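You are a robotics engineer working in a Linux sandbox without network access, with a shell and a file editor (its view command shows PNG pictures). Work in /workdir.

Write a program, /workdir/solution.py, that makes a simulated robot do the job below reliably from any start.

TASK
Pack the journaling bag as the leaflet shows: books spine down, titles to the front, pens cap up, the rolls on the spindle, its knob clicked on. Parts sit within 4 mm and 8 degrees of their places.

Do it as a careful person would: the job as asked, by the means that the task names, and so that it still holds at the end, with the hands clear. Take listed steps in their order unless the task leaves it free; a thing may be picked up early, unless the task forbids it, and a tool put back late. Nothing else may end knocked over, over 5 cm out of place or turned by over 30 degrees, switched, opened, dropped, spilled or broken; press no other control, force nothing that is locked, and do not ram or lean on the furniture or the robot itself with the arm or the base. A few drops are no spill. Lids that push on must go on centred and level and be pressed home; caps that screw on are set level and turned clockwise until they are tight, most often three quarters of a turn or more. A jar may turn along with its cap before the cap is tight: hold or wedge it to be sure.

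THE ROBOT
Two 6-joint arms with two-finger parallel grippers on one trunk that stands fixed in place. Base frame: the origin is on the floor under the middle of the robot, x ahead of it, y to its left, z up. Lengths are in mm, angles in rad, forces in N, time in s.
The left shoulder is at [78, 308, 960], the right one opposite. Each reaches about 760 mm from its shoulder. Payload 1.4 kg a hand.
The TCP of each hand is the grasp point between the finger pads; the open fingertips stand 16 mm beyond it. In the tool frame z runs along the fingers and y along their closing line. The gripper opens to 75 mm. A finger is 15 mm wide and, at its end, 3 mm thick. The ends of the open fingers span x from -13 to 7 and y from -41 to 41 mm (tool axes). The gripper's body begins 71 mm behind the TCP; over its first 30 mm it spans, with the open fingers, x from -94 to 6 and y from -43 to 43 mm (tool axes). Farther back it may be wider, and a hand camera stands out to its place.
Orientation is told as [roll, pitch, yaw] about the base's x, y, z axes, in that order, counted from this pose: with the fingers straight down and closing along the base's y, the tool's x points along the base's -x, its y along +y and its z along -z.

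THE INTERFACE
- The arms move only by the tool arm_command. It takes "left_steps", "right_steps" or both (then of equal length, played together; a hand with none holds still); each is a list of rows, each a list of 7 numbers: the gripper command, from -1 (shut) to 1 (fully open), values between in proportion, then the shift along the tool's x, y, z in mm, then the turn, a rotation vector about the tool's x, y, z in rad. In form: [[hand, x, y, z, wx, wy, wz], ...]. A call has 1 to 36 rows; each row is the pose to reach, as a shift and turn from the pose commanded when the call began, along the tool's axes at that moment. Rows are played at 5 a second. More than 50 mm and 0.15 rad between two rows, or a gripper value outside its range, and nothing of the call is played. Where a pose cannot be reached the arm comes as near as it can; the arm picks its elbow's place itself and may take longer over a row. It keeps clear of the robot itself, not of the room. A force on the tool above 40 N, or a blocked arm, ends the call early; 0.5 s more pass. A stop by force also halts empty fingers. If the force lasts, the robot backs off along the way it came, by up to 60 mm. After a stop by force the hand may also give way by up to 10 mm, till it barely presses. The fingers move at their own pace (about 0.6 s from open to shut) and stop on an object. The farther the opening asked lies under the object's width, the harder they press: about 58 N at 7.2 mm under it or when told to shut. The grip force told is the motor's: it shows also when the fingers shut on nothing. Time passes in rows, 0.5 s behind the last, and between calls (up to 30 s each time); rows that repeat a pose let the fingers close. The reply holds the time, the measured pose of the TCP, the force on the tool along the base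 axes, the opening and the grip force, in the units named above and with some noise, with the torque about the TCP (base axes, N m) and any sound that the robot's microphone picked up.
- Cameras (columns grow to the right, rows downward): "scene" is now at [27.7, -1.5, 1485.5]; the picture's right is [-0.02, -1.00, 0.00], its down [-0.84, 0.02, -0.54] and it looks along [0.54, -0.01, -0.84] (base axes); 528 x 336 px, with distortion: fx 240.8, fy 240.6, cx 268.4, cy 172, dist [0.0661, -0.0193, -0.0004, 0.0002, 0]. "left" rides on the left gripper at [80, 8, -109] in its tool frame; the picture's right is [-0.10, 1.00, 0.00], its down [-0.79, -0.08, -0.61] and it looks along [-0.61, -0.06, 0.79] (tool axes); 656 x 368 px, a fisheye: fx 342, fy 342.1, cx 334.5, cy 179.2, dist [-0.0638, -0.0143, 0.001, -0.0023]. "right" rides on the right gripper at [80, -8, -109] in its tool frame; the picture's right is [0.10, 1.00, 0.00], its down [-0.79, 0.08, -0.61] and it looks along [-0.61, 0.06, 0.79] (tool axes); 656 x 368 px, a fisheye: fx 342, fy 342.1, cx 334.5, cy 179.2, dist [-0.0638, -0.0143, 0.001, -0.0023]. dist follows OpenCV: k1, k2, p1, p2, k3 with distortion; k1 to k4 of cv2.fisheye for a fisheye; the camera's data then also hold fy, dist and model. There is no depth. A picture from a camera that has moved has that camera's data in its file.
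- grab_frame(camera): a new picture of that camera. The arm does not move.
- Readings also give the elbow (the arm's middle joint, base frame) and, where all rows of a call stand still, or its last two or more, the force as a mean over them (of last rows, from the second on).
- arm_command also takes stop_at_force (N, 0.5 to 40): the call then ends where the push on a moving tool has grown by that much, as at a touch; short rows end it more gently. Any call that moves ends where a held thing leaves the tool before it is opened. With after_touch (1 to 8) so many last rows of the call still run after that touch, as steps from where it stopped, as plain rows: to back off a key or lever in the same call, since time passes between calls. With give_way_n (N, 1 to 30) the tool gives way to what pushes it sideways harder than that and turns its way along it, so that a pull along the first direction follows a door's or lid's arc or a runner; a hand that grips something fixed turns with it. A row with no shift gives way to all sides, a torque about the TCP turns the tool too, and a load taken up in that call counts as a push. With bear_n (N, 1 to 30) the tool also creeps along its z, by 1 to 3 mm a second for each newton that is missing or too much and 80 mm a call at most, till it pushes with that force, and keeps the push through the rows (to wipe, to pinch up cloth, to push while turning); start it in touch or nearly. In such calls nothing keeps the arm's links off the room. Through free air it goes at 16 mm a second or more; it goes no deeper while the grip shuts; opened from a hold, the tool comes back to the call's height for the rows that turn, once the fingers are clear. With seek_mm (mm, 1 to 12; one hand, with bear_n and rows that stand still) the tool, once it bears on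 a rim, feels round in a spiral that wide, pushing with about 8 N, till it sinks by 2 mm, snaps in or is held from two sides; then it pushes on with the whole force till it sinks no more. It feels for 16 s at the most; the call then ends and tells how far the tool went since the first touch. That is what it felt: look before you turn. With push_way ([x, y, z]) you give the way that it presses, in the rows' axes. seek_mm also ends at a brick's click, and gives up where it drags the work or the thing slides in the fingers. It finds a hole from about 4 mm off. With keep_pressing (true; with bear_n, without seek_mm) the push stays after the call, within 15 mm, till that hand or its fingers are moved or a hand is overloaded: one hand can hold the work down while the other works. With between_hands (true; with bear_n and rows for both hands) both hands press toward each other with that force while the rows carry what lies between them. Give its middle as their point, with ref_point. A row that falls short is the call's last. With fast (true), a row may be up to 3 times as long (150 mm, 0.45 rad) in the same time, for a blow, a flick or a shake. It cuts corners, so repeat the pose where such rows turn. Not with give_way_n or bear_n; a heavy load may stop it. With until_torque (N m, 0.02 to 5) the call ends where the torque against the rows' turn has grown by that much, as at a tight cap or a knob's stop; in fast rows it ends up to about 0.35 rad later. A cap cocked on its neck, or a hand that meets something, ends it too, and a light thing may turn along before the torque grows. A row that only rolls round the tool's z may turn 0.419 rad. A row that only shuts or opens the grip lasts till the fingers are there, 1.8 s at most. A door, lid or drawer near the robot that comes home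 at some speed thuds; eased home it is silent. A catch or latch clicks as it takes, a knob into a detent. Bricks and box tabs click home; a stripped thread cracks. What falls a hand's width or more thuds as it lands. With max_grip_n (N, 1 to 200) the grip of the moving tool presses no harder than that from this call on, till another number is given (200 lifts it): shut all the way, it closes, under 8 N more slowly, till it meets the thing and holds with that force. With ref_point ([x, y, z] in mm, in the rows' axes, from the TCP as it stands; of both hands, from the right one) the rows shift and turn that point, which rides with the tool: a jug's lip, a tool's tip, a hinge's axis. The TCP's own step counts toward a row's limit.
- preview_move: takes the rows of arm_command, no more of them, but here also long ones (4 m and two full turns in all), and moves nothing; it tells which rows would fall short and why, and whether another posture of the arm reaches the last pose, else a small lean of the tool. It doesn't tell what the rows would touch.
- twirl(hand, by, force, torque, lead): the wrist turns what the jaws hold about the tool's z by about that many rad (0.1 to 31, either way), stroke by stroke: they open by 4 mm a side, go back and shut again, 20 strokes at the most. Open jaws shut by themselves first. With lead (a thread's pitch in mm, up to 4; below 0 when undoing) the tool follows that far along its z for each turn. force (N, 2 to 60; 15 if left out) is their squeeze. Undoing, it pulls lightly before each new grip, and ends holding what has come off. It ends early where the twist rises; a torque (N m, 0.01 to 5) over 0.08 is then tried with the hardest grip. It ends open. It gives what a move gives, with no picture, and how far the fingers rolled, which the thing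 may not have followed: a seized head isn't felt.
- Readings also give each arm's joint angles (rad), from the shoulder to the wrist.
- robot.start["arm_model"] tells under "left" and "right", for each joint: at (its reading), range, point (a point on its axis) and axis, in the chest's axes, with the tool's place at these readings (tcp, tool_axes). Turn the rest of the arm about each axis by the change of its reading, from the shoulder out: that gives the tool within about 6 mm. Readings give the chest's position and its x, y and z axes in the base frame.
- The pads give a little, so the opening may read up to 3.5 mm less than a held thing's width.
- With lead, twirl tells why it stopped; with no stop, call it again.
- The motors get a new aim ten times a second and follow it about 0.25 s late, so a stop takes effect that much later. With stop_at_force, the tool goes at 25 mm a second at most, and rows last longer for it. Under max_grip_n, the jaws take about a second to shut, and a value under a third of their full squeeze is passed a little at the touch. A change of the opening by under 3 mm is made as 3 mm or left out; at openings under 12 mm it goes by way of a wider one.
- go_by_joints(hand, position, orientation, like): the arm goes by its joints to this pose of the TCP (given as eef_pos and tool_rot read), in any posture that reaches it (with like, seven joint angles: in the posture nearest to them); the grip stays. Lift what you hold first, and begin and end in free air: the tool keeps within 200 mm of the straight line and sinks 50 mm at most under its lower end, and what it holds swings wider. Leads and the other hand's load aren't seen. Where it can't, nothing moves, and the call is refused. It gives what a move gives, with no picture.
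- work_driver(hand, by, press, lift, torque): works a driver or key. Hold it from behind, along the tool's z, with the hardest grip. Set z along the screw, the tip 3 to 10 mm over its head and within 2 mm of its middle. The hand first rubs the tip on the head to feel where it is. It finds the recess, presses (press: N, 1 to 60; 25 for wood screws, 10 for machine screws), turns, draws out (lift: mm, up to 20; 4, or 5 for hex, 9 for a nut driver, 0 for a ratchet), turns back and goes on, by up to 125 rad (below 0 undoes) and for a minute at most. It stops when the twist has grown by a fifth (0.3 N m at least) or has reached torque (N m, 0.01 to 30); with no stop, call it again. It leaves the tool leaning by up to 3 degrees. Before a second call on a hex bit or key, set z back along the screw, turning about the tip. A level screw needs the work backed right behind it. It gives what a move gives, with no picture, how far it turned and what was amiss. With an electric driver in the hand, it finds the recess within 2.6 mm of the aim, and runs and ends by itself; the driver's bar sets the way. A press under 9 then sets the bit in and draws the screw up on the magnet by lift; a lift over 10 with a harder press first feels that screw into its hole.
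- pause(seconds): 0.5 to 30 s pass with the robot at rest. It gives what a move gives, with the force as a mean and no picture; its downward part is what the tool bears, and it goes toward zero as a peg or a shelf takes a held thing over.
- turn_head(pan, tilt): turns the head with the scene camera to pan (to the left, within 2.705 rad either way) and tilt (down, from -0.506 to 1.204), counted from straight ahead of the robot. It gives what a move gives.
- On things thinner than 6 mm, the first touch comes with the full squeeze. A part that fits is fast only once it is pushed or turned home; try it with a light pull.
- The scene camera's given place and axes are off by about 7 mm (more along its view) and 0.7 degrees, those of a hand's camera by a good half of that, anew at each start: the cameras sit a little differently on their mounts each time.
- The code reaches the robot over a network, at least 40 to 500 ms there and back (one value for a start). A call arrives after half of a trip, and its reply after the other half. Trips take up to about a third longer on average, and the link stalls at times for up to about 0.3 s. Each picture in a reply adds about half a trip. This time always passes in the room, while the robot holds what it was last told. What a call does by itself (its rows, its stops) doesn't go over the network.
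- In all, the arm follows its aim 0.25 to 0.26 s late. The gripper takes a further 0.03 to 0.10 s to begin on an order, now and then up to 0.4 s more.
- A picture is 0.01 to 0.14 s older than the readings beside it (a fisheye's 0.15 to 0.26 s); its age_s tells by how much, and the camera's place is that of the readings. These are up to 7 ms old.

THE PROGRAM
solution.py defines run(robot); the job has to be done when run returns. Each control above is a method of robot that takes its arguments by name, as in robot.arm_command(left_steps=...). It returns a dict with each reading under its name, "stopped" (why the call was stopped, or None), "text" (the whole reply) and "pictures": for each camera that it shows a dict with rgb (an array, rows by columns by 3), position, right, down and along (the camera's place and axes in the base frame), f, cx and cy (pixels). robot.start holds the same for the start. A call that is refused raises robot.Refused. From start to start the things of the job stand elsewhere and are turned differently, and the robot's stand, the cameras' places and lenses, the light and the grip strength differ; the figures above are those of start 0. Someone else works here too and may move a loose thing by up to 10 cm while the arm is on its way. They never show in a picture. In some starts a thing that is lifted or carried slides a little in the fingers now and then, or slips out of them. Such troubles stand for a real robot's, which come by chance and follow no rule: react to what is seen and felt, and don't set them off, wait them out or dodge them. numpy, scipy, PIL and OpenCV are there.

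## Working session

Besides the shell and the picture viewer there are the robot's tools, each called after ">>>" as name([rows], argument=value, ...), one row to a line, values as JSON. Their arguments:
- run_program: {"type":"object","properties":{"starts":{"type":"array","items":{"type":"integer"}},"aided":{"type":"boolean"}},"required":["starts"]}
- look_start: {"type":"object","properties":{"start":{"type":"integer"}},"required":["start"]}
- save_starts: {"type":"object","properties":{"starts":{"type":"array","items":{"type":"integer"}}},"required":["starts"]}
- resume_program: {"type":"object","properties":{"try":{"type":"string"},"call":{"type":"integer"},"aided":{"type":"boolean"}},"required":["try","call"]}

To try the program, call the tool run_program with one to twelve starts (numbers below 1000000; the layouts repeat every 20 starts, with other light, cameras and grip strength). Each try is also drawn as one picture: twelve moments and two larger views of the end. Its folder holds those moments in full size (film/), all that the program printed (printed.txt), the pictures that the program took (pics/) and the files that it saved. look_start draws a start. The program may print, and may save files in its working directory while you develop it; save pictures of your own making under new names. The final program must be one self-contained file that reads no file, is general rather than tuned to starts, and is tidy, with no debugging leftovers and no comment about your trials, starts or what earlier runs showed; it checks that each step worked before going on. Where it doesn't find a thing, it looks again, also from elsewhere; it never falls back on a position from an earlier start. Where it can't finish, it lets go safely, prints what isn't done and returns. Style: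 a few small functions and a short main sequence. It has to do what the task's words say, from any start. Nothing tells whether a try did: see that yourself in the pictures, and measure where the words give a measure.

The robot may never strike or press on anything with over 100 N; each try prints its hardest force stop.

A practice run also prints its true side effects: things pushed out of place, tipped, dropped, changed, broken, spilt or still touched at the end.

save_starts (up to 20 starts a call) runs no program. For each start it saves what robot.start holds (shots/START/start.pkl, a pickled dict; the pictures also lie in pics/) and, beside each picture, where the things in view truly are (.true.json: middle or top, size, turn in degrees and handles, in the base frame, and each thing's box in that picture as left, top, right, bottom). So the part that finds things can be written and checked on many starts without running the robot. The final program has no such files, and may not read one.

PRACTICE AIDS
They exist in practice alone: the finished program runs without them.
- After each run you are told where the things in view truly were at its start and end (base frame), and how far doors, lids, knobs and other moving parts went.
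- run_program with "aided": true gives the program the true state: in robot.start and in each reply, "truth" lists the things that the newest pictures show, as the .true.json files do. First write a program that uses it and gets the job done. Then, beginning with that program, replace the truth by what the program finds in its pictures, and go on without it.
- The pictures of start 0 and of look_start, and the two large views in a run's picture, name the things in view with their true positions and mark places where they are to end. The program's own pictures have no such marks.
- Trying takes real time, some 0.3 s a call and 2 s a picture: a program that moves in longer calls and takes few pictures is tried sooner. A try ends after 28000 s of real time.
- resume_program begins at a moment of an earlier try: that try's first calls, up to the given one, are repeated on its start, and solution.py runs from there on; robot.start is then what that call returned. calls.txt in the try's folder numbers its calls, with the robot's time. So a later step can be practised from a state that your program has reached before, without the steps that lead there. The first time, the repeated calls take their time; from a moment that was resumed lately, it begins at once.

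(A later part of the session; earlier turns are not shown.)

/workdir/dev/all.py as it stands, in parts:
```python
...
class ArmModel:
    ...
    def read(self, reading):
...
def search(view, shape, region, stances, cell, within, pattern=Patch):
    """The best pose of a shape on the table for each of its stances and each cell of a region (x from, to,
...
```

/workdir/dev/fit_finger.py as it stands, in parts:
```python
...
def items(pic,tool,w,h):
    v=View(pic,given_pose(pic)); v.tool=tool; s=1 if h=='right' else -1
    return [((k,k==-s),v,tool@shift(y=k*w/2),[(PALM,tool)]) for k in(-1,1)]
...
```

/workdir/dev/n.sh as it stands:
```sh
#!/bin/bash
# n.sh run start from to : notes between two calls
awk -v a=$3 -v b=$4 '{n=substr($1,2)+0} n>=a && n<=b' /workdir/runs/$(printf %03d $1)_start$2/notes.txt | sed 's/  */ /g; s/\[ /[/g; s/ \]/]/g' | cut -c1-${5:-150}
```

```bash
cd /workdir/dev; export OMP_NUM_THREADS=1 OPENBLAS_NUM_THREADS=1; rm -f ../v/a.png; python show.py 22 72 3 0.8 92 95 97 99 115 117 121 130 135; ./n.sh 22 72 247 272 170; ./n.sh 22 72 420 447 170; ./n.sh 22 72 497 522 170
```

```text
[248] look r bag:0.55/2373/1.2 rack:0.48/290/0.1 pocket:0.18/838/1.8 teal r:0.35>0.41/190/2.6 black :0.48/99/0.3 peg st:0.51/196/0.3
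[251] look r bag:0.56/3238/2.7 block:0.60/407/0.9 pocket:0.19>0.49/958/18.9 correc:0.60/121/0.2 peg st:0.49/172/0.1
[251] PLAN pocket diary left 2.8 w12 [-1. -0. 90.9] [0.1 -0. -1.] bag [-45. 16.7]
[254] look l bag:0.59/2376/0.7 block:0.52/132/0.3 pocket:0.21>0.30/983/4.9
[256] look l bag:0.59/2552/0.7 pocket:0.27>0.30/1397/3.9
[259] look l bag:0.62/2389/1.3 pocket:0.33>0.41/958/10.9 peg st:0.53/168/0.3
[259] taken 11.4 [0.1 -0.3 -0.9 0.1 -0.7 0.3]
[259] insertion cost 1.4 gap 16
[261] look l bag:0.60/1876/0.9 pocket:0.37>0.42/976/10.8 peg st:0.51/164/0.3 ink pa:0.52/165/0.4
[263] look l bag:0.55/2241/0.9 block:0.48/62/0.4 pocket:0.36>0.46/872/7.2 peg st:0.56/114/0.1 ink pa:0.63/130/0.4
[263] hover [2.1 -2.1] [-1.1 8.] xyz [-6.3 -0.3 8.8] deg [-7.2 3.9 -0.4] F [-2.1 1.5 -1.8]
[264] push [2.1 -2.1 -2. 1. 0. 0. -3.] xyz [1.2 1. -6.2] deg [-7.7 -0.8 -0.] F [0.1 -0.8 1.8]
[265] push [0. 0. -2. 1. -1.9 1.9 -3.] xyz [-12.1 3.2 -7.6] deg [-7.6 1.2 0.5] F [-2.8 -1.3 2.5]
[266] push [0. 0. -9. 0. 0. 0. -4.] xyz [-10.3 1.6 -9.3] deg [-0.1 1.8 0.4] F [1.1 -0.3 5.3]
[266] ENTER pocket diary True
[267] slide -24 [0.8 4.1 -11.9] [0.5 -1.3 5.7]
[268] slide -36 [1.1 -1.8 -20.4] [-0.4 -1.2 6.3]
[268] SINK pocket diary True xyz [2. 3.6 -20.3] deg [1.5 -0.1 0.2] F [-0.4 -1.2 6.3]
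[271] look l bag:0.54/2188/1.3 block:0.59/157/0.6 pocket:0.20>0.22/1130/3.7 peg st:0.48/113/0.2 ink pa:0.63/77/0.1
[271] MISHAP the pocket diary is not where it was
[272] slide 80 [0.4 -1.1 79.4] [-2.9 0. -1.7]
[420] look r leafle:0.70/484/2.6
[420] MISSING pocket diary [371.5 67.1] -91.0
[422] look r bag:0.42/1715/1.0 rack:0.47/584/1.1 pocket:0.08>0.28/618/16.8
[424] look r bag:0.55/3388/0.8 block:0.62/410/0.1 pocket:0.24>0.49/923/18.4 correc:0.58/121/0.3 peg st:0.51/172/0.1
[424] PLAN pocket diary left 2.8 w12 [-1. 0. 90.9] [0.1 0. -1.] bag [-45. 16.7]
[427] look l bag:0.57/2391/0.6 block:0.58/127/0.1 pocket:0.20>0.30/968/3.7
[429] look l bag:0.40>0.50/2448/3.2 pocket:0.25>0.29/1425/5.1
[432] look l bag:0.58/2360/1.9 pocket:0.31>0.44/975/13.8 peg st:0.58/167/0.2
[432] taken 11.4 [5.4 -0.4 -2.8 0.1 -10.1 -0.3]
[432] insertion cost 1.3 gap 10
[434] look l bag:0.56/1736/1.6 pocket:0.41/982/2.2 peg st:0.50/159/0.3 ink pa:0.58/175/0.4
[437] look l bag:0.54/2088/0.9 pocket:0.48/979/1.9 peg st:0.57/108/0.1 ink pa:0.59/200/0.4
[437] hover [2.1 -2.1] [-1.1 8.] xyz [2. -1.2 10.8] deg [-7.7 -1.3 0.1] F [-2.1 1.6 -1.5]
[438] push [2.1 -2.1 -2. 1. 0. 0. -3.] xyz [1.3 -0.7 -3.2] deg [-7.9 -1. -0.2] F [1.2 -1.1 3.6]
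[439] push [0. 0. -2. 1. -1.9 1.9 -3.] xyz [-5.2 4.4 -5.] deg [-7.2 0.1 0.] F [-1.7 -1.6 2.8]
[440] push [0. 0. -9. 0. 0. 0. -4.] xyz [-5. 2.3 -7.1] deg [0.4 0.8 -0.] F [0.8 -0.3 6.7]
[440] ENTER pocket diary True
[441] slide -30 [1.4 -3.1 -15.] [-0.3 -0.1 7.3]
[442] slide -42 [1.6 -10.9 -25.8] [-0.3 -2.9 7.5]
[443] slide -50 [1.9 -12.6 -28.6] [-1.7 -1.5 12.5]
[443] SINK pocket diary True xyz [16.6 4.5 -28.1] deg [1.5 -2.5 -0.4] F [-1.7 -1.5 12.5]
[446] look l bag:0.57/2163/0.9 block:0.57/125/0.5 pocket:0.17>0.20/928/3.8 leafle:0.57/83/0.5 peg st:0.53/126/0.1 ink pa:0.66/117/0.1
[446] MISHAP the pocket diary is not where it was
[447] slide 80 [-0.1 0.1 81.6] [-0.7 0.2 -1.3]
[497] look r bag:0.42/2075/0.4 block:0.46/315/0.9 pocket:0.12>0.31/632/17.1 leafle:0.48/493/0.9 correc:0.54/156/0.1 peg st:0.48/191/0.2
[497] MISHAP the pocket diary is not to be seen
[498] slide 80 [-1.4 -1.1 78.2] [1.8 2.8 0.6]
[500] look r bag:0.55/2402/1.2 rack:0.47>0.51/256/0.9 pocket:0.16/824/3.1 teal r:0.34/175/1.5 black :0.48/105/0.5 peg st:0.51/198/0.3
[503] look r bag:0.54/3377/0.7 block:0.61/411/0.3 pocket:0.20>0.48/948/3.5 correc:0.57/121/0.2 peg st:0.48/173/0.2
[503] PLAN pocket diary left 2.8 w12 [-1. 0. 90.9] [0.1 -0. -1.] bag [-45. 16.7]
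[506] look l bag:0.58/2377/0.3 block:0.49/127/0.4 pocket:0.27>0.33/971/5.5
[508] look l bag:0.56/2486/0.8 pocket:0.30/1622/3.1
[511] look l bag:0.59/2384/1.4 pocket:0.31>0.41/954/11.1 peg st:0.55/166/0.2
[511] taken 11.4 [2. -0.5 -3.2 0.1 -7.9 -0.1]
[511] insertion cost 1.2 gap 10
[513] look l bag:0.58/1783/1.1 pocket:0.40>0.43/927/4.0 peg st:0.51/162/0.2 ink pa:0.55/162/0.4
[516] look l bag:0.54/2130/0.7 pocket:0.45>0.49/959/5.5 peg st:0.59/114/0.1 ink pa:0.59/182/0.4
[516] hover [2.1 -2.1] [-1.1 8.] xyz [1.3 0.3 9.8] deg [-7.3 -1. -0.1] F [-2.7 0.4 -2.6]
[517] push [2.1 -2.1 -2. 1. 0. 0. -3.] xyz [0.7 0. -9.2] deg [-7.9 -0.8 -0.] F [-0.5 -0.1 0.5]
[518] push [0. 0. -2. 1. -1.9 1.9 -3.] xyz [-1.7 3.2 -10.2] deg [-7.8 -0.5 0.2] F [-3. -2.2 0.5]
[519] push [0. 0. -9. 0. 0. 0. -4.] xyz [-0.5 -0.2 -17.4] deg [-0.7 -0.2 0.3] F [1. -1.1 -0.4]
[519] ENTER pocket diary True
[520] slide -30 [0. -2. -31.5] [-0.1 1.2 -0.4]
[520] SINK pocket diary True xyz [2.9 -0.1 -31.4] deg [-0.1 -0.5 0.1] F [-0.1 1.2 -0.4]
```

View /workdir/v/a.png

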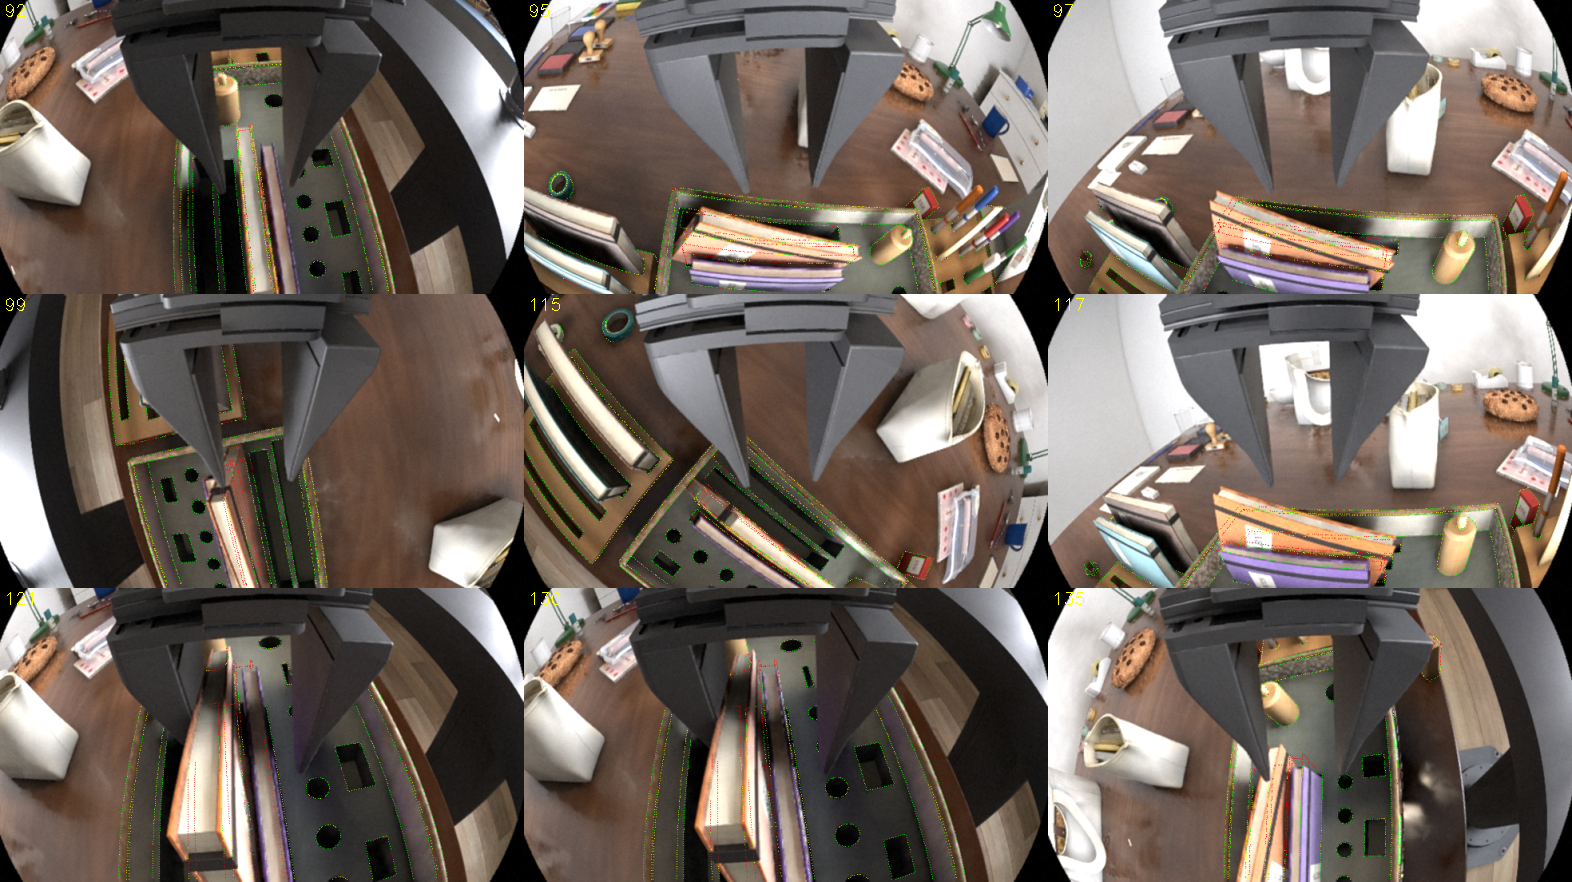

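```bash
cd /workdir/dev; export OMP_NUM_THREADS=1 OPENBLAS_NUM_THREADS=1; ./n.sh 22 77 335 375 190; ./n.sh 22 77 426 476 190 | grep -v -E "push|slide"; rm -f ../v/a.png; python show.py 22 77 2 1.2 352 354 361 363
```

```text
[335] look r bag:0.33/216/1.1 rack:0.40>0.43/974/1.0 red pe:0.57/424/1.3
[337] look r bag:0.48/521/0.4 rack:0.39/1147/0.9 red pe:0.51/408/1.2
[337] hover [-3. 0.] [11.3 -0.] xyz [-3.3 -0.9 7.5] deg [0.1 10.7 0.2] F [0.4 2.6 0.4]
[338] push [-3. 0. -2. 1. 0. 0. -3.] xyz [0.7 -2.2 -9.4] deg [-0.7 10.8 -0.2] F [0. 1. -0.1]
[339] push [0. 0. -2. 1. 2.7 -0. -3.] xyz [3.8 -1.8 -13.1] deg [-0.8 10.6 -0.1] F [-1.1 2. 0.5]
[340] push [0. 0. -9. 0. 0. 0. -4.] xyz [1.4 -2.8 -22.8] deg [-1.7 0.1 -0.3] F [0.8 -0.1 0.7]
[340] ENTER red pen True
[341] slide -50 [-0.5 -0.5 -45.9] [1.1 2.5 1.6]
[341] SINK red pen True xyz [-0.2 -0.6 -45.9] deg [-0. 0.4 -0.2] F [1.1 2.5 1.6]
[344] look r bag:0.50/494/0.4 rack:0.39>0.42/1512/1.1 red pe:0.49/295/1.0
[344] PACKED red pen [0.1 0.6 0.1] [-0.1 -0.2]
[344] ===== orange pen
[344] PLAN orange pen right 1.5 w13 [-2. -0.5 107.7] [0.2 0.1 -1.] bag [-80. -27.9]
[346] look r bag:0.30>0.32/717/2.5 block:0.50/1105/1.1 orange:0.33/170/4.8
[348] look r bag:0.48/607/1.5 block:0.53/1212/0.8 orange:0.48/285/0.2
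[351] look r bag:0.34/659/1.2 block:0.52/1157/1.2 orange:0.48/279/2.5
[351] taken 11.5 [0.8 -0. 0.9 -0.1 0.3 -0.2]
[351] insertion cost 0.3 gap 0
[354] look r bag:0.21/1738/1.4 rack:0.32/593/0.3 block:0.51/639/1.0 orange:0.44/227/0.4 leafle:0.53/162/0.6
[354] MISHAP the bag is not where it was
[355] slide 80 [-10.9 -10.2 70.6] [-3.9 -2.3 -3.1]
[360] look l bag:0.42/1233/1.1 rack:0.52/1128/1.9 block:0.50/250/0.8 leafle:0.46>0.53/260/3.3
[360] insertion cost 0.4 gap 0
[363] look r bag:0.23/1661/1.4 rack:0.35/549/0.9 block:0.49/641/0.7 orange:0.42/252/0.3 leafle:0.60/166/0.6
[363] MISHAP the bag is not where it was
[364] slide 80 [-11.8 -10.7 72.3] [-1.2 -0.6 -2.]
[369] look l bag:0.36/1191/0.9 block:0.56/472/2.5 leafle:0.53/105/0.9
[369] insertion cost 0.4 gap 0
[372] look r bag:0.24/1673/1.1 rack:0.33/535/0.6 block:0.50/641/0.7 orange:0.41/251/0.4 leafle:0.53/163/0.6
[372] MISHAP the bag is not where it was
[373] slide 80 [-11.6 -11. 77.4] [2.5 2.4 0.9]
[426] look r bag:0.22>0.24/1692/1.4 rack:0.33/549/0.7 block:0.50/653/0.4 orange:0.39/248/0.7 leafle:0.58/167/0.4
[426] MISHAP the bag is not where it was
[432] look l bag:0.39/1245/1.2 rack:0.41/1451/1.4 block:0.48/76/0.4 leafle:0.29>0.43/91/2.9
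[432] insertion cost 0.4 gap 0
[435] look r bag:0.25/1646/1.4 rack:0.33/503/0.7 block:0.50/661/0.6 orange:0.42/252/1.1 leafle:0.58/171/0.4
[437] look r bag:0.26/1506/1.1 rack:0.37/647/0.6 block:0.52/585/0.3 orange:0.36>0.40/247/1.0
[437] hover [2.1 -2.1] [-8. 8.] xyz [2.4 1.3 8.2] deg [-7.6 -7.7 -0.1] F [1. 2. 0.2]
[440] ENTER orange pen True
[441] SINK orange pen True xyz [0.9 -0.2 -47.6] deg [-0. -0.4 -0.1] F [0.5 -0.1 2.9]
[444] look r bag:0.28/1632/1.2 rack:0.39/654/0.4 block:0.46/521/0.4 orange:0.42/168/1.8 leafle:0.43/69/0.4
[444] PACKED orange pen [-0.1 0.3 0.] [0.4 0.3]
[444] ===== green pen
[444] PLAN green pen right 1.4 w13 [0. -2.1 128.7] [0. 0.3 -1.] bag [-50. -27.9]
[446] look r bag:0.46/1004/2.3 block:0.52/802/0.7 green :0.55/286/0.4 leafle:0.62/524/0.4
[448] look r bag:0.48/823/0.9 block:0.58/950/0.6 green :0.60/375/0.6 leafle:0.57/462/0.1
[451] look r bag:0.45/1041/1.3 block:0.55/771/0.4 green :0.53/313/3.0 leafle:0.60/531/0.2
[451] taken 11.5 [0.5 0.1 -1.3 -0. 1. 0.]
[451] insertion cost 0.1 gap 0
[453] look r bag:0.27/390/2.5 rack:0.50/655/1.4 green :0.48/316/1.4
[455] look r bag:0.36/585/1.0 rack:0.52/374/0.2 green :0.39/308/1.1
[455] hover [0. 3.] [-0. -11.3] xyz [-1.6 3.6 6.6] deg [11.1 0.2 0.3] F [2.8 2.3 0.4]
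[458] ENTER green pen True
[459] SINK green pen True xyz [-0.3 -3.6 -47.3] deg [-0.2 -0. -0.5] F [3.2 1.1 1.8]
[462] look r bag:0.33/637/0.9 rack:0.44/536/0.3 green :0.32/217/2.3
[462] PACKED green pen [-0. 0.6 -0.] [0.3 1.6]
[462] ===== blue pen
[462] PLAN blue pen right 1.5 w13 [-1. -0.3 120.9] [0.1 0. -1.] bag [-20. -27.9]
[464] look r bag:0.23>0.30/557/2.3 block:0.54/1114/1.3 blue p:0.47/194/2.4
[466] look r bag:0.34>0.37/255/1.9 block:0.50/1175/0.4 blue p:0.48/289/0.5
[469] look r bag:0.30/509/0.8 block:0.53/1099/1.0 blue p:0.44/289/2.7
[469] taken 11.5 [1.9 0.1 1.3 -0.2 0.3 -0.2]
[469] insertion cost 0.4 gap 0
[472] look r bag:0.18>0.20/1288/0.9 rack:0.42/89/0.3 block:0.51/800/0.3 blue p:0.42>0.46/268/1.4 leafle:0.65/320/0.7
[472] MISHAP the bag is not where it wasTraceback (most recent call last):
  File "/workdir/dev/show.py", line 18, in draw
    try: v,o=outlines(D,c)
             ~~~~~~~~^^^^^
  File "/workdir/dev/show.py", line 15, in outlines
    v,sc=view_of(D,call)
         ~~~~~~~^^^^^^^^
  File "/workdir/dev/show.py", line 13, in view_of
    s=shot(D,call); return View(picture(D,call),s['camera'],[(gripper_shape(a,round(w,1)),p) for a,w,p in s['arms']]),{n:(SH[n],p) for n,p in s['poses'].items()}
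  File "/workdir/dev/show.py", line 11, in shot
    def shot(D,call): return [s for s in D['shots'] if s['call']==call][-1]
                             ~~~~~~~~~~~~~~~~~~~~~~~~~~~~~~~~~~~~~~~~~~^^^^
IndexError: list index out of range

During handling of the above exception, another exception occurred:

Traceback (most recent call last):
  File "/workdir/dev/show.py", line 30, in <module>
    tile([draw(D,c,float(a[3]),bare,crop) for c in list(map(int,a[4:])) or [s['call'] for s in D['shots']]],int(a[2]))
          ~~~~^^^^^^^^^^^^^^^^^^^^^^^^^^^
  File "/workdir/dev/show.py", line 19, in draw
    except IndexError: p=picture(D,c); v,o=View(p,given_pose(p),[]),[]
                         ~~~~~~~^^^^^
  File "/workdir/dev/show.py", line 7, in picture
    (cam,p),=D['log'][call-1][2]['pictures'].items(); p=dict(p)
    ^^^^^^^^
ValueError: not enough values to unpack (expected 1, got 0)
```

View /workdir/v/a.png

```text
The path /workdir/v/a.png does not exist. Please provide a valid path.
```

```bash
cd /workdir/dev; export OMP_NUM_THREADS=1 OPENBLAS_NUM_THREADS=1; rm -f ../v/a.png; python show.py 22 77 2 1.2 354 472; cp ../v/a.png ../v/b.png; python show.py 22 77 2 1.2 354 472 -n; python -c "
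import cv2,numpy as np
cv2.imwrite('../v/a.png',np.vstack([cv2.imread('../v/b.png'),cv2.imread('../v/a.png')]))"; ./n.sh 22 74 170 190 170; ./n.sh 22 74 236 250 170;  ./n.sh 22 75 121 135 170; ./n.sh 22 75 250 260 170; ./n.sh 22 73 372 385 170; ./n.sh 22 78 165 180 170
```

```text
[171] look l bag:0.49/977/1.4 block:0.55/329/0.4 black :0.36>0.41/463/1.3 leafle:0.25>0.41/528/13.8 peg st:0.31>0.36/61/2.0 ink pa:0.65/65/0.2
[173] look l bag:0.55/1170/1.4 block:0.55/230/0.8 black :0.36/474/0.7 leafle:0.40/489/0.4
[173] hover [-0. -0.] [0. 0.] xyz [1.7 -0.8 15.] deg [0.1 -0.7 -0.4] F [-1.2 0.4 0.3]
[174] push [-0. -0. -2. 1. 0. 0. -3.] xyz [0.4 -0.1 -2.8] deg [0. 0.1 -0.1] F [-0.7 1. 2.6]
[175] look l bag:0.24>0.50/979/2.2 block:0.46/221/3.2 black :0.38>0.41/476/0.9 leafle:0.46/318/1.3
[176] push [0. 0. -2. 1. -0.5 0. -3.] xyz [1. 0.7 -12.1] deg [0.2 0.3 -0.4] F [2.3 -2.2 0.5]
[177] push [0. 0. -9. 0. 0. 0. -4.] xyz [1.5 0.2 -15.5] deg [0. 0.1 -0.4] F [0.7 -0.9 3.3]
[177] ENTER black roll True
[178] slide -10 [1.6 -2.1 -11.2] [0.2 -0.3 -2.6]
[178] SINK black roll True xyz [2.7 0.9 -11.2] deg [0.4 -0.5 -0.3] F [0.2 -0.3 -2.6]
[181] look l bag:0.23>0.34/935/7.7 block:0.56>0.62/329/4.5 black :0.64/537/1.8 leafle:0.41/528/1.0 peg st:0.34/70/1.1 ink pa:0.64/65/0.3
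[181] MISHAP the bag is not where it was
[182] slide 80 [-0.4 0.2 68.7] [-0.6 0. -0.7]
[187] look r bag:0.51/1679/1.4 rack:0.65/916/1.8 correc:0.64/62/0.6
[187] PACKED black roll [0.6 0.8 0.4] [0.4 -0.2]
[187] ===== knob
[187] PLAN knob left 1.8 w17 [-2.8 -4.9 22.5] [0.4 0.6 -0.7] bag [85. 32.]
[190] look l knob:0.50/257/2.6
[236] push [0. 0. -9. 0. 0. 0. -4.] xyz [1.1 -2.7 -21.4] deg [-1.1 0.2 -0.] F [0.4 0.8 0.6]
[236] ENTER eraser True
[237] slide -27 [-1.2 -0.8 -24.3] [1.1 0.4 2.8]
[237] SINK eraser True xyz [0.7 -1.6 -24.3] deg [-0.4 0.1 -0.] F [1.1 0.4 2.8]
[240] look r bag:0.57/2078/1.3 rack:0.57/1622/0.5 eraser:0.51/146/0.4
[240] PACKED eraser [-0.1 0.1 0.] [0.2 -0.7]
[240] ===== correction roller
[240] PLAN correction roller right 5.4 w12 [2.8 2.3 70.2] [-0.4 -0.2 -0.9] bag [-40. -53.8]
[242] look r bag:0.54/458/1.7 correc:0.00/0/0.0 ink pa:0.61/112/1.2
[242] MISHAP the correction roller is not where it was
[243] slide 80 [-3.6 -1.8 68.3] [3.5 2.3 0.7]
[245] look r bag:0.62/628/1.5 block:0.51/319/0.7 correc:0.51/216/0.6 ink pa:0.43/187/0.5
[245] PLAN correction roller right 5.1 w12 [2.1 0. 70.7] [-0.3 0. -1.] bag [-40. -53.8]
[247] look r bag:0.57/450/0.9 correc:0.00/0/0.0 ink pa:0.58/97/0.5
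[249] look r bag:0.58/268/0.9 correc:0.00/0/0.0
[121] push [-1.3 1.3 -2. 1. 0. 0. -3.] xyz [3. -0.7 -13.4] deg [3.2 -0.6 -0.] F [1.8 -2.2 0.1]
[122] push [0. 0. -2. 1. 1.9 -1.9 -3.] xyz [5.6 -3.1 -18.1] deg [2.7 -1.1 -0.2] F [5.2 -4. 1.7]
[123] push [0. 0. -9. 0. 0. 0. -4.] xyz [4.1 -1.9 -25.] deg [-0.6 -1.4 -0.] F [3.8 -1.7 -1.3]
[123] ENTER sketchbook True
[124] slide -24 [-1.2 -0.8 -25.5] [0.4 -0.9 -1.8]
[124] SINK sketchbook True xyz [2. 0.5 -25.7] deg [0. -0.4 0.1] F [0.4 -0.9 -1.8]
[127] look l bag:0.56/1584/2.0 rack:0.55/681/2.0 block:0.48/121/1.4 sketch:0.45/878/2.3 teal r:0.39>0.43/148/1.7 peg st:0.65/209/0.3
[127] PACKED sketchbook [0.3 -0.7 -0.2] [-1. 0.2]
[127] ===== travel journal
[127] PLAN travel journal left 6.3 w16 [-27.4 0. 111.7] [-0.7 0. -0.7] bag [-45. 57.3]
[129] look l rack:0.78/109/0.3 travel:0.30/503/6.4 teal r:0.49/344/0.3 cream :0.61/278/0.4 black :0.57/232/0.3 knob:0.52/95/0.2
[129] MISHAP the travel journal is not where it was
[130] slide 80 [-0.6 0.2 76.3] [-2.3 0.8 -1.4]
[132] look l bag:0.61/1551/2.8 rack:0.66/966/1.2 block:0.14>0.63/89/3.4 travel:0.52/1097/1.9
[132] PLAN travel journal left 5.5 w16 [-28.2 0. 112.3] [-0.6 0. -0.8] bag [-45. 57.3]
[134] look l rack:0.71/311/0.6 travel:0.47/675/1.7 teal r:0.53/309/0.4 cream :0.61/277/0.2 black :0.56/235/0.6 knob:0.45/96/0.2
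[251] look l bag:0.54/2068/1.3 eraser:0.65/116/0.8
[251] PACKED eraser [0.9 -0.6 -0.1] [1.9 0.5]
[251] ===== correction roller
[251] PLAN correction roller right 2.8 w12 [-5.7 0. 68.7] [0.7 -0. -0.7] bag [-40. -53.8]
[254] look r bag:0.37/261/4.2 block:0.60/339/3.2 correc:0.00/0/0.0 leafle:0.16>0.60/294/5.2 peg st:0.28>0.47/155/2.2
[254] MISHAP the correction roller is not where it was
[255] slide 80 [-0.6 -0.5 79.2] [0.1 1.2 -1.9]
[257] look r bag:0.49/580/4.9 block:0.52/915/1.3 correc:0.50/264/0.8 leafle:0.59/678/0.2 peg st:0.46>0.52/153/2.0
[257] PLAN correction roller right 2.7 w12 [-5.7 0. 68.7] [0.7 -0. -0.7] bag [-40. -53.8]
[259] look r bag:0.43/338/2.2 block:0.61/362/1.1 correc:0.00/0/0.0 leafle:0.15>0.52/303/6.2 peg st:0.48/151/0.4
[374] look r bag:0.53/2358/0.6 rack:0.59/1652/0.8 block:0.65/97/0.2 eraser:0.64/148/0.5 correc:0.39>0.48/91/1.0
[374] PACKED eraser [0.5 0.2 0.] [2.1 0.9]
[374] ===== correction roller
[374] PLAN correction roller right 2.2 w12 [0. -0. 71.] [-0. 0. -1.] bag [-40. -53.8]
[376] look r bag:0.62/1823/2.9 rack:0.73/411/0.7 correc:0.28>0.32/211/1.0 peg st:0.57/242/0.9
[376] MISHAP the correction roller is not where it was
[377] slide 80 [-0.1 0.1 81.1] [-0.2 -0.4 -1.1]
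[379] look r bag:0.58/1738/1.2 block:0.48/253/0.5 correc:0.48/260/0.7
[379] PLAN correction roller right 2.1 w12 [-0. -0. 71.] [0. 0. -1.] bag [-40. -53.8]
[381] look r bag:0.66/1890/1.9 rack:0.75/262/0.4 correc:0.43/194/0.5 peg st:0.60/243/0.6 ink pa:0.51/137/0.5
[383] look r bag:0.64/2106/1.3 correc:0.46>0.54/136/0.4 peg st:0.65/236/0.5 ink pa:0.68/197/0.3
[167] look l bag:0.49/746/0.8 block:0.56/114/0.6 cream :0.63/253/1.0 leafle:0.40>0.46/168/2.9
[167] PACKED cream roll [-0.6 0.1 0.1] [-0.1 0.6]
[167] ===== black roll
[167] PLAN black roll left 2.6 w41 [-2.8 -4.9 16.4] [0.4 0.6 -0.7] bag [85. 32.]
[169] look l black :0.00/0/0.0
[169] MISHAP the black roll is not where it was
[170] slide 80 [-0.1 -0.1 81.9] [-5. -0.9 -1.8]
[172] look l rack:0.52/869/2.1 black :0.65/509/1.9
[172] PLAN black roll left 2.4 w41 [-1.5 -5.5 16.4] [0.2 0.7 -0.7] bag [85. 32.]
[174] look l black :0.00/0/0.0
[176] look l black :0.41/500/0.8 knob:0.44>0.58/224/5.7
[179] look l black :0.40/477/2.7 knob:0.52/213/1.5
[179] taken 40.3 [0.1 0. -0.3 -0. 0.2 -0.1]
[179] insertion cost 0.8 gap 5
```

View /workdir/v/a.png

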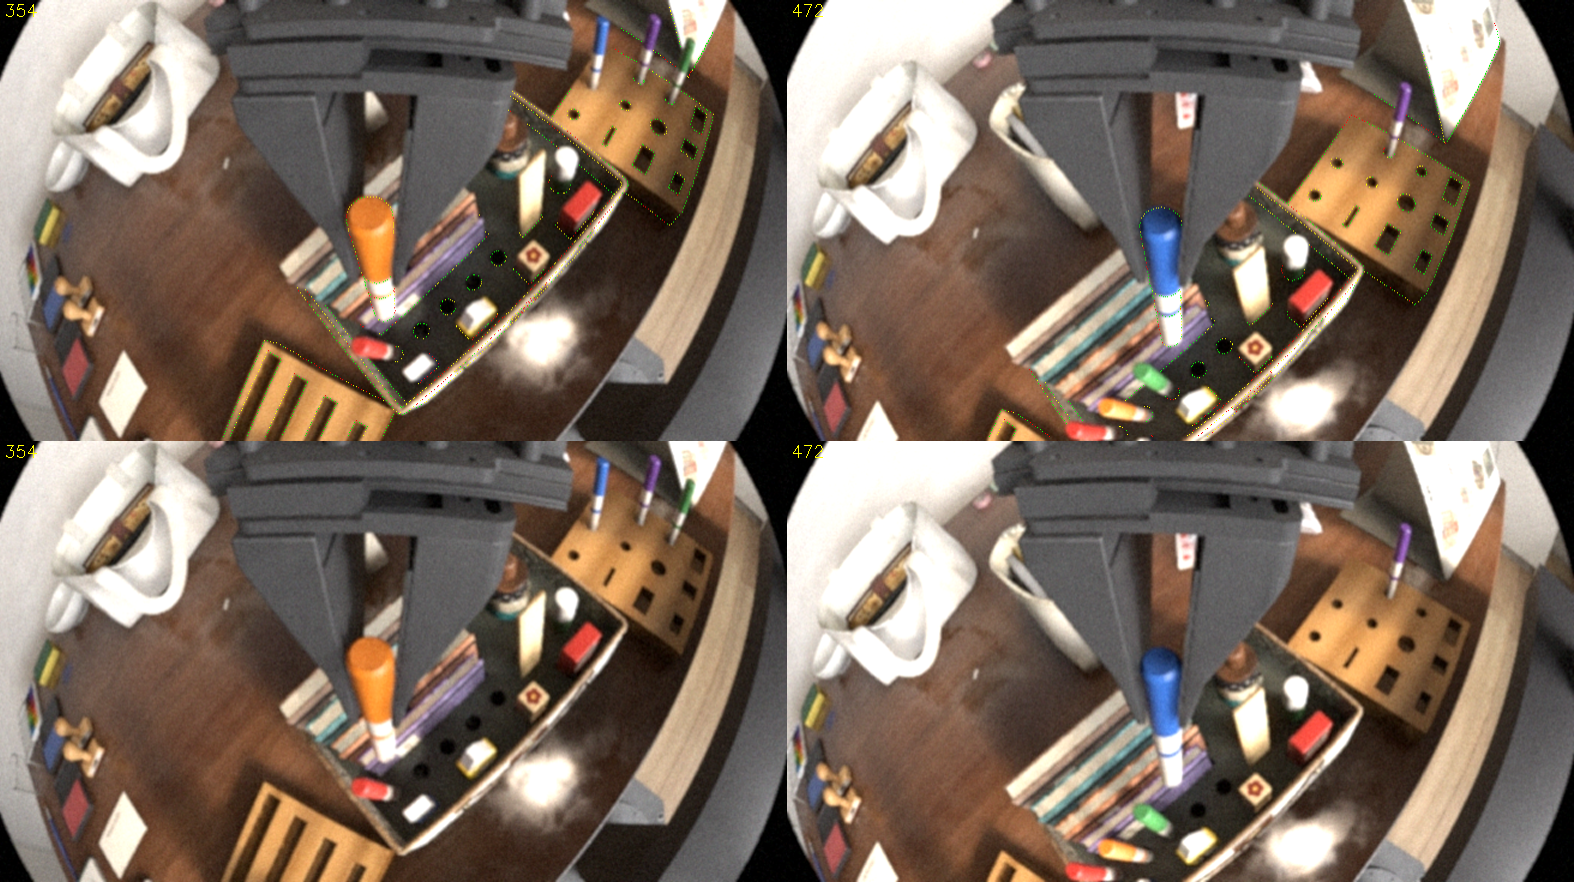

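```bash
cd /workdir; python - <<'EOF'
import glob,pickle,numpy as np,collections,re
np.set_printoptions(precision=0,linewidth=200,suppress=True)
R=collections.defaultdict(list); S=collections.defaultdict(list)
for d in sorted(glob.glob('runs/022_*')):
    L=open(d+'/notes.txt').read().split('\n')
    for i,l in enumerate(L):
        m=re.search(r'ENTER (.*) (True|False)',l)
        if m and 'push' in L[i-1]:
            z=float(re.search(r'xyz \[([^\]]*)\]',L[i-1])[1].split()[2]); n=m[1].split()[-1]
            R[n].append(z)
        m=re.search(r'SINK (.*) (True|False)',l)
        if m:
            k=0
            while 'slide' in L[i-1-k]: k+=1
            S[m[1].split()[-1]].append(k)
for n,v in R.items(): print(n,np.sort(v)[::-1], collections.Counter(S[n]))
EOF
dev/n.sh 22 74 214 236 170; dev/n.sh 22 77 196 215 170
```

```text
album [-18. -18. -20. -20. -22. -22. -23. -23. -23. -25.] Counter({1: 10})
diary [  9.  -5.  -6.  -6.  -7.  -8.  -9.  -9. -10. -11. -17. -19. -20. -20. -21. -22. -22. -24. -24. -28.] Counter({1: 10, 3: 8, 2: 1})
sketchbook [ 10.   8.  -4.  -7.  -7.  -7.  -8. -13. -13. -18. -18. -20. -23. -23. -23. -24. -24. -25.] Counter({1: 11, 3: 4})
journal [-18. -20. -21. -22. -23. -24. -25. -26. -26. -28.] Counter({1: 10})
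roll [-14. -15. -15. -15. -16. -16. -16. -16. -17. -17. -19. -20. -20. -21. -21. -21. -22. -23. -23. -24. -25. -25. -25. -25. -26. -26. -28. -29. -29. -32.] Counter({1: 32, 2: 1})
knob [  0.  -8.  -8. -10. -10. -10. -10. -10. -11. -11. -12.] Counter()
eraser [ -4.  -5. -18. -19. -19. -19. -19. -19. -20. -21. -21. -22.] Counter({1: 10})
roller [-15. -16. -17. -19. -20. -20. -20. -20. -21. -21.] Counter({1: 10})
stamp [-15. -16. -16. -17. -17. -18. -18. -19. -19. -23.] Counter({1: 10})
pad [-15. -15. -16. -17. -17. -17. -17. -17. -18. -19.] Counter({1: 10})
stick [-15. -16. -17. -18. -18. -18. -19. -20. -20. -22.] Counter({1: 10})
ruler [-15. -17. -19. -19. -20. -21. -21. -21. -22. -28.] Counter({1: 10})
pen [-13. -16. -16. -17. -18. -19. -19. -19. -20. -20. -20. -20. -20. -20. -20. -20. -21. -21. -21. -21. -21. -22. -22. -22. -22. -22. -22. -22. -22. -22. -22. -22. -22. -22. -22. -23. -23. -23. -23.
 -23. -24. -24. -24. -24. -26.] Counter({1: 45})
[216] look r bag:0.24>0.43/1303/3.3 block:0.57/995/0.6 eraser:0.56/316/2.6 leafle:0.58/363/1.3 peg st:0.58/225/0.7
[216] taken 19.9 [3.1 -0.2 0.9 0.1 0.3 -0.]
[216] insertion cost 0.8 gap 0
[218] look r bag:0.57/2213/1.2 rack:0.56/1604/2.3 block:0.53/70/0.4 eraser:0.27>0.51/320/3.6
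[220] look r bag:0.57/2419/2.1 rack:0.61/1572/1.2 eraser:0.50>0.57/246/7.2
[220] hover [-2.1 -2.1] [8. 8.] xyz [0.5 -7.1 6.7] deg [-8.8 7.4 0.2] F [-3. -2.4 -1.8]
[221] push [-2.1 -2.1 -2. 1. 0. 0. -3.] xyz [1.3 -6.2 -2.3] deg [-8.9 7.8 -0.1] F [0. 0.6 4.9]
[222] push [0. 0. -2. 1. 1.9 1.9 -3.] xyz [3.5 -2.7 -3.] deg [-8.6 7.5 -0.1] F [-4. -0.7 4.7]
[223] push [0. 0. -9. 0. 0. 0. -4.] xyz [1.1 -3.4 -4.] deg [-0.6 0.4 0.] F [0.8 0.3 10.]
[223] ENTER eraser False
[224] slide 12 [-3.5 -1.9 12.1] [-0.9 -1.4 -1.2]
[227] look r bag:0.58/2481/0.4 rack:0.61/1565/0.6 eraser:0.55/233/6.5
[227] hover [-2.1 -2.1] [8. 8.] xyz [3.9 -12.2 2.5] deg [-14.4 6.9 0.] F [-1.4 -1.7 -0.4]
[228] push [-2.1 -2.1 -2. 1. 0. 0. -3.] xyz [3.2 -9.9 -2.2] deg [-9.5 7.4 -0.1] F [-1. -1.2 5.3]
[229] push [0. 0. -2. 1. 1.9 1.9 -3.] xyz [5. -7. -2.5] deg [-9.2 7.1 0.1] F [-4.8 -0.5 5.5]
[230] push [0. 0. -9. 0. 0. 0. -4.] xyz [4.4 -6.7 -4.7] deg [-1.1 -0.3 0.2] F [-2.6 -3.2 9.3]
[230] ENTER eraser False
[231] slide 12 [-1.5 -1.6 14.4] [0.2 -1.2 -0.5]
[233] look r bag:0.57/2391/0.7 rack:0.60/1591/1.0 eraser:0.58/245/2.1
[233] hover [-2.1 -2.1] [8. 8.] xyz [-0.3 -8.7 6.2] deg [-10. 7.3 0.1] F [0.2 0.5 0.9]
[234] push [-2.1 -2.1 -2. 1. 0. 0. -3.] xyz [0.6 -6.1 -2.5] deg [-8.8 7.9 0.1] F [-0.9 -0.6 6.8]
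[235] push [0. 0. -2. 1. 1.9 1.9 -3.] xyz [2.4 -0.5 -9.2] deg [-8.2 7.7 -0.1] F [-2.4 3. 3.4]
[236] push [0. 0. -9. 0. 0. 0. -4.] xyz [1.1 -2.7 -21.4] deg [-1.1 0.2 -0.] F [0.4 0.8 0.6]
[236] ENTER eraser True
[198] look l knob:0.34>0.37/271/2.9
[198] taken 16.8 [-2.1 -0.2 -1.8 0. 0.1 -0.2]
[198] insertion cost 0.4 gap 0
[200] look l bag:0.41/936/1.0 block:0.60/692/0.9 knob:0.35>0.45/322/7.2 leafle:0.31>0.45/351/2.5 peg st:0.46/106/1.0 ink pa:0.31>0.50/112/1.3
[202] look l bag:0.49/1115/1.3 block:0.59/745/0.6 knob:0.39/343/1.1 leafle:0.33/183/0.5 peg st:0.33/71/0.2
[202] hover [4.5 -0.] [11.3 -0.] xyz [3.8 -0.5 6.] deg [-0.2 11.1 0.2] F [2.2 -2.7 -0.1]
[203] push [4.5 -0. -2. 1. 0. 0. -4.5] xyz [6. 1. 0.1] deg [0.1 11.5 -0.1] F [1. -2.6 8.6]
[204] push [0. 0. -2. 1. -4. 0. -4.5] xyz [-0.4 -1. 0.6] deg [-0.4 12.4 -0.4] F [-4.7 1.9 6.1]
[205] push [0. 0. -9. 0. 0. 0. -5.5] xyz [0.5 2.5 0.1] deg [0.5 0.6 -0.2] F [1.6 -1.2 10.8]
[205] ENTER knob False
[206] slide 15.070412139987525 [0.7 -0.9 16.4] [-2.8 2.6 -0.5]
[208] look l bag:0.45/945/1.8 block:0.64/496/0.3 knob:0.37/336/0.3 leafle:0.54/300/0.1 peg st:0.40/119/0.1 ink pa:0.31>0.51/122/2.8
[208] hover [-0. -4.5] [-0. -11.3] xyz [-1.8 -2.8 8.9] deg [11. 0.8 -0.2] F [1.6 -2. 0.6]
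[209] push [-0. -4.5 -2. 1. 0. 0. -4.5] xyz [2.1 -5. -6.3] deg [11.2 -0.6 0.3] F [0.7 -1.6 3.7]
[210] push [0. 0. -2. 1. 0. 4. -4.5] xyz [1.9 -2.9 -6.9] deg [10.8 -0.9 0.5] F [-1.5 3.8 4.7]
[211] push [0. 0. -9. 0. 0. 0. -5.5] xyz [0.1 -3.4 -8.3] deg [-0.4 -0.6 0.3] F [1.1 -0.8 9.5]
[211] ENTER knob True
[212] push [0. 0. -10. 0. 0. 0. -10.] xyz [1.8 -3.3 -9.5] deg [-0.5 -0.9 0.2] F [-0.9 1.5 11.3]
[213] TEXT heard: snap
[213] push [0. 0. -10. 0. 0. 0. -15.] xyz [2.6 -4.2 -11.8] deg [-0.6 -1.1 0.3] F [-0.5 0.7 14.9]
[214] push [0. 0. -10. 0. 0. 0. -0.5] xyz [0.1 -3. -6.9] deg [-0.4 -0.3 0.3] F [-1.1 0.2 0.4]
[214] CLICK True xyz [0.1 -3. -6.9] deg [-0.4 -0.3 0.3] F [-1.1 0.2 0.4]
```

```bash
cd /workdir; grep -l -E "slipped|left the" runs/0*/notes.txt | while read f; do echo "## $f"; grep -n -E "slipped|left the" $f | cut -c1-200 | head -4; done; cat start0/pics/000_scene.json | head -c 600
```

```text
## runs/014_start23/notes.txt
34:[68] STOPPED stopped in row 6 (left hand): the held thing left the tool; the commanded pose is now the measured one
## runs/016_start40/notes.txt
77:[97] TEXT stopped in row 5 (right hand): the held thing left the tool; the commanded pose is now the measured one
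78:[97] STOPPED stopped in row 5 (right hand): the held thing left the tool; the commanded pose is now the measured one
## runs/019_start56/notes.txt
178:[195] TEXT stopped in row 4 (left hand): the held thing left the tool; the commanded pose is now the measured one
179:[195] STOPPED stopped in row 4 (left hand): the held thing left the tool; the commanded pose is now the measured one
180:[195] MISHAP the knob has slipped out
233:[251] TEXT stopped in row 3 (left hand): the held thing left the tool; the commanded pose is now the measured one
{"position": [27.7, -1.5, 1485.5], "right": [-0.0203, -0.9998, 0.0], "down": [-0.844, 0.0171, -0.536], "along": [0.5359, -0.0109, -0.8442], "f": 240.8, "cx": 268.4, "cy": 172.0, "fy": 240.6, "dist": [0.0661, -0.0193, -0.0004, 0.0002, 0], "model": "radial", "age_s": 0.037}
```

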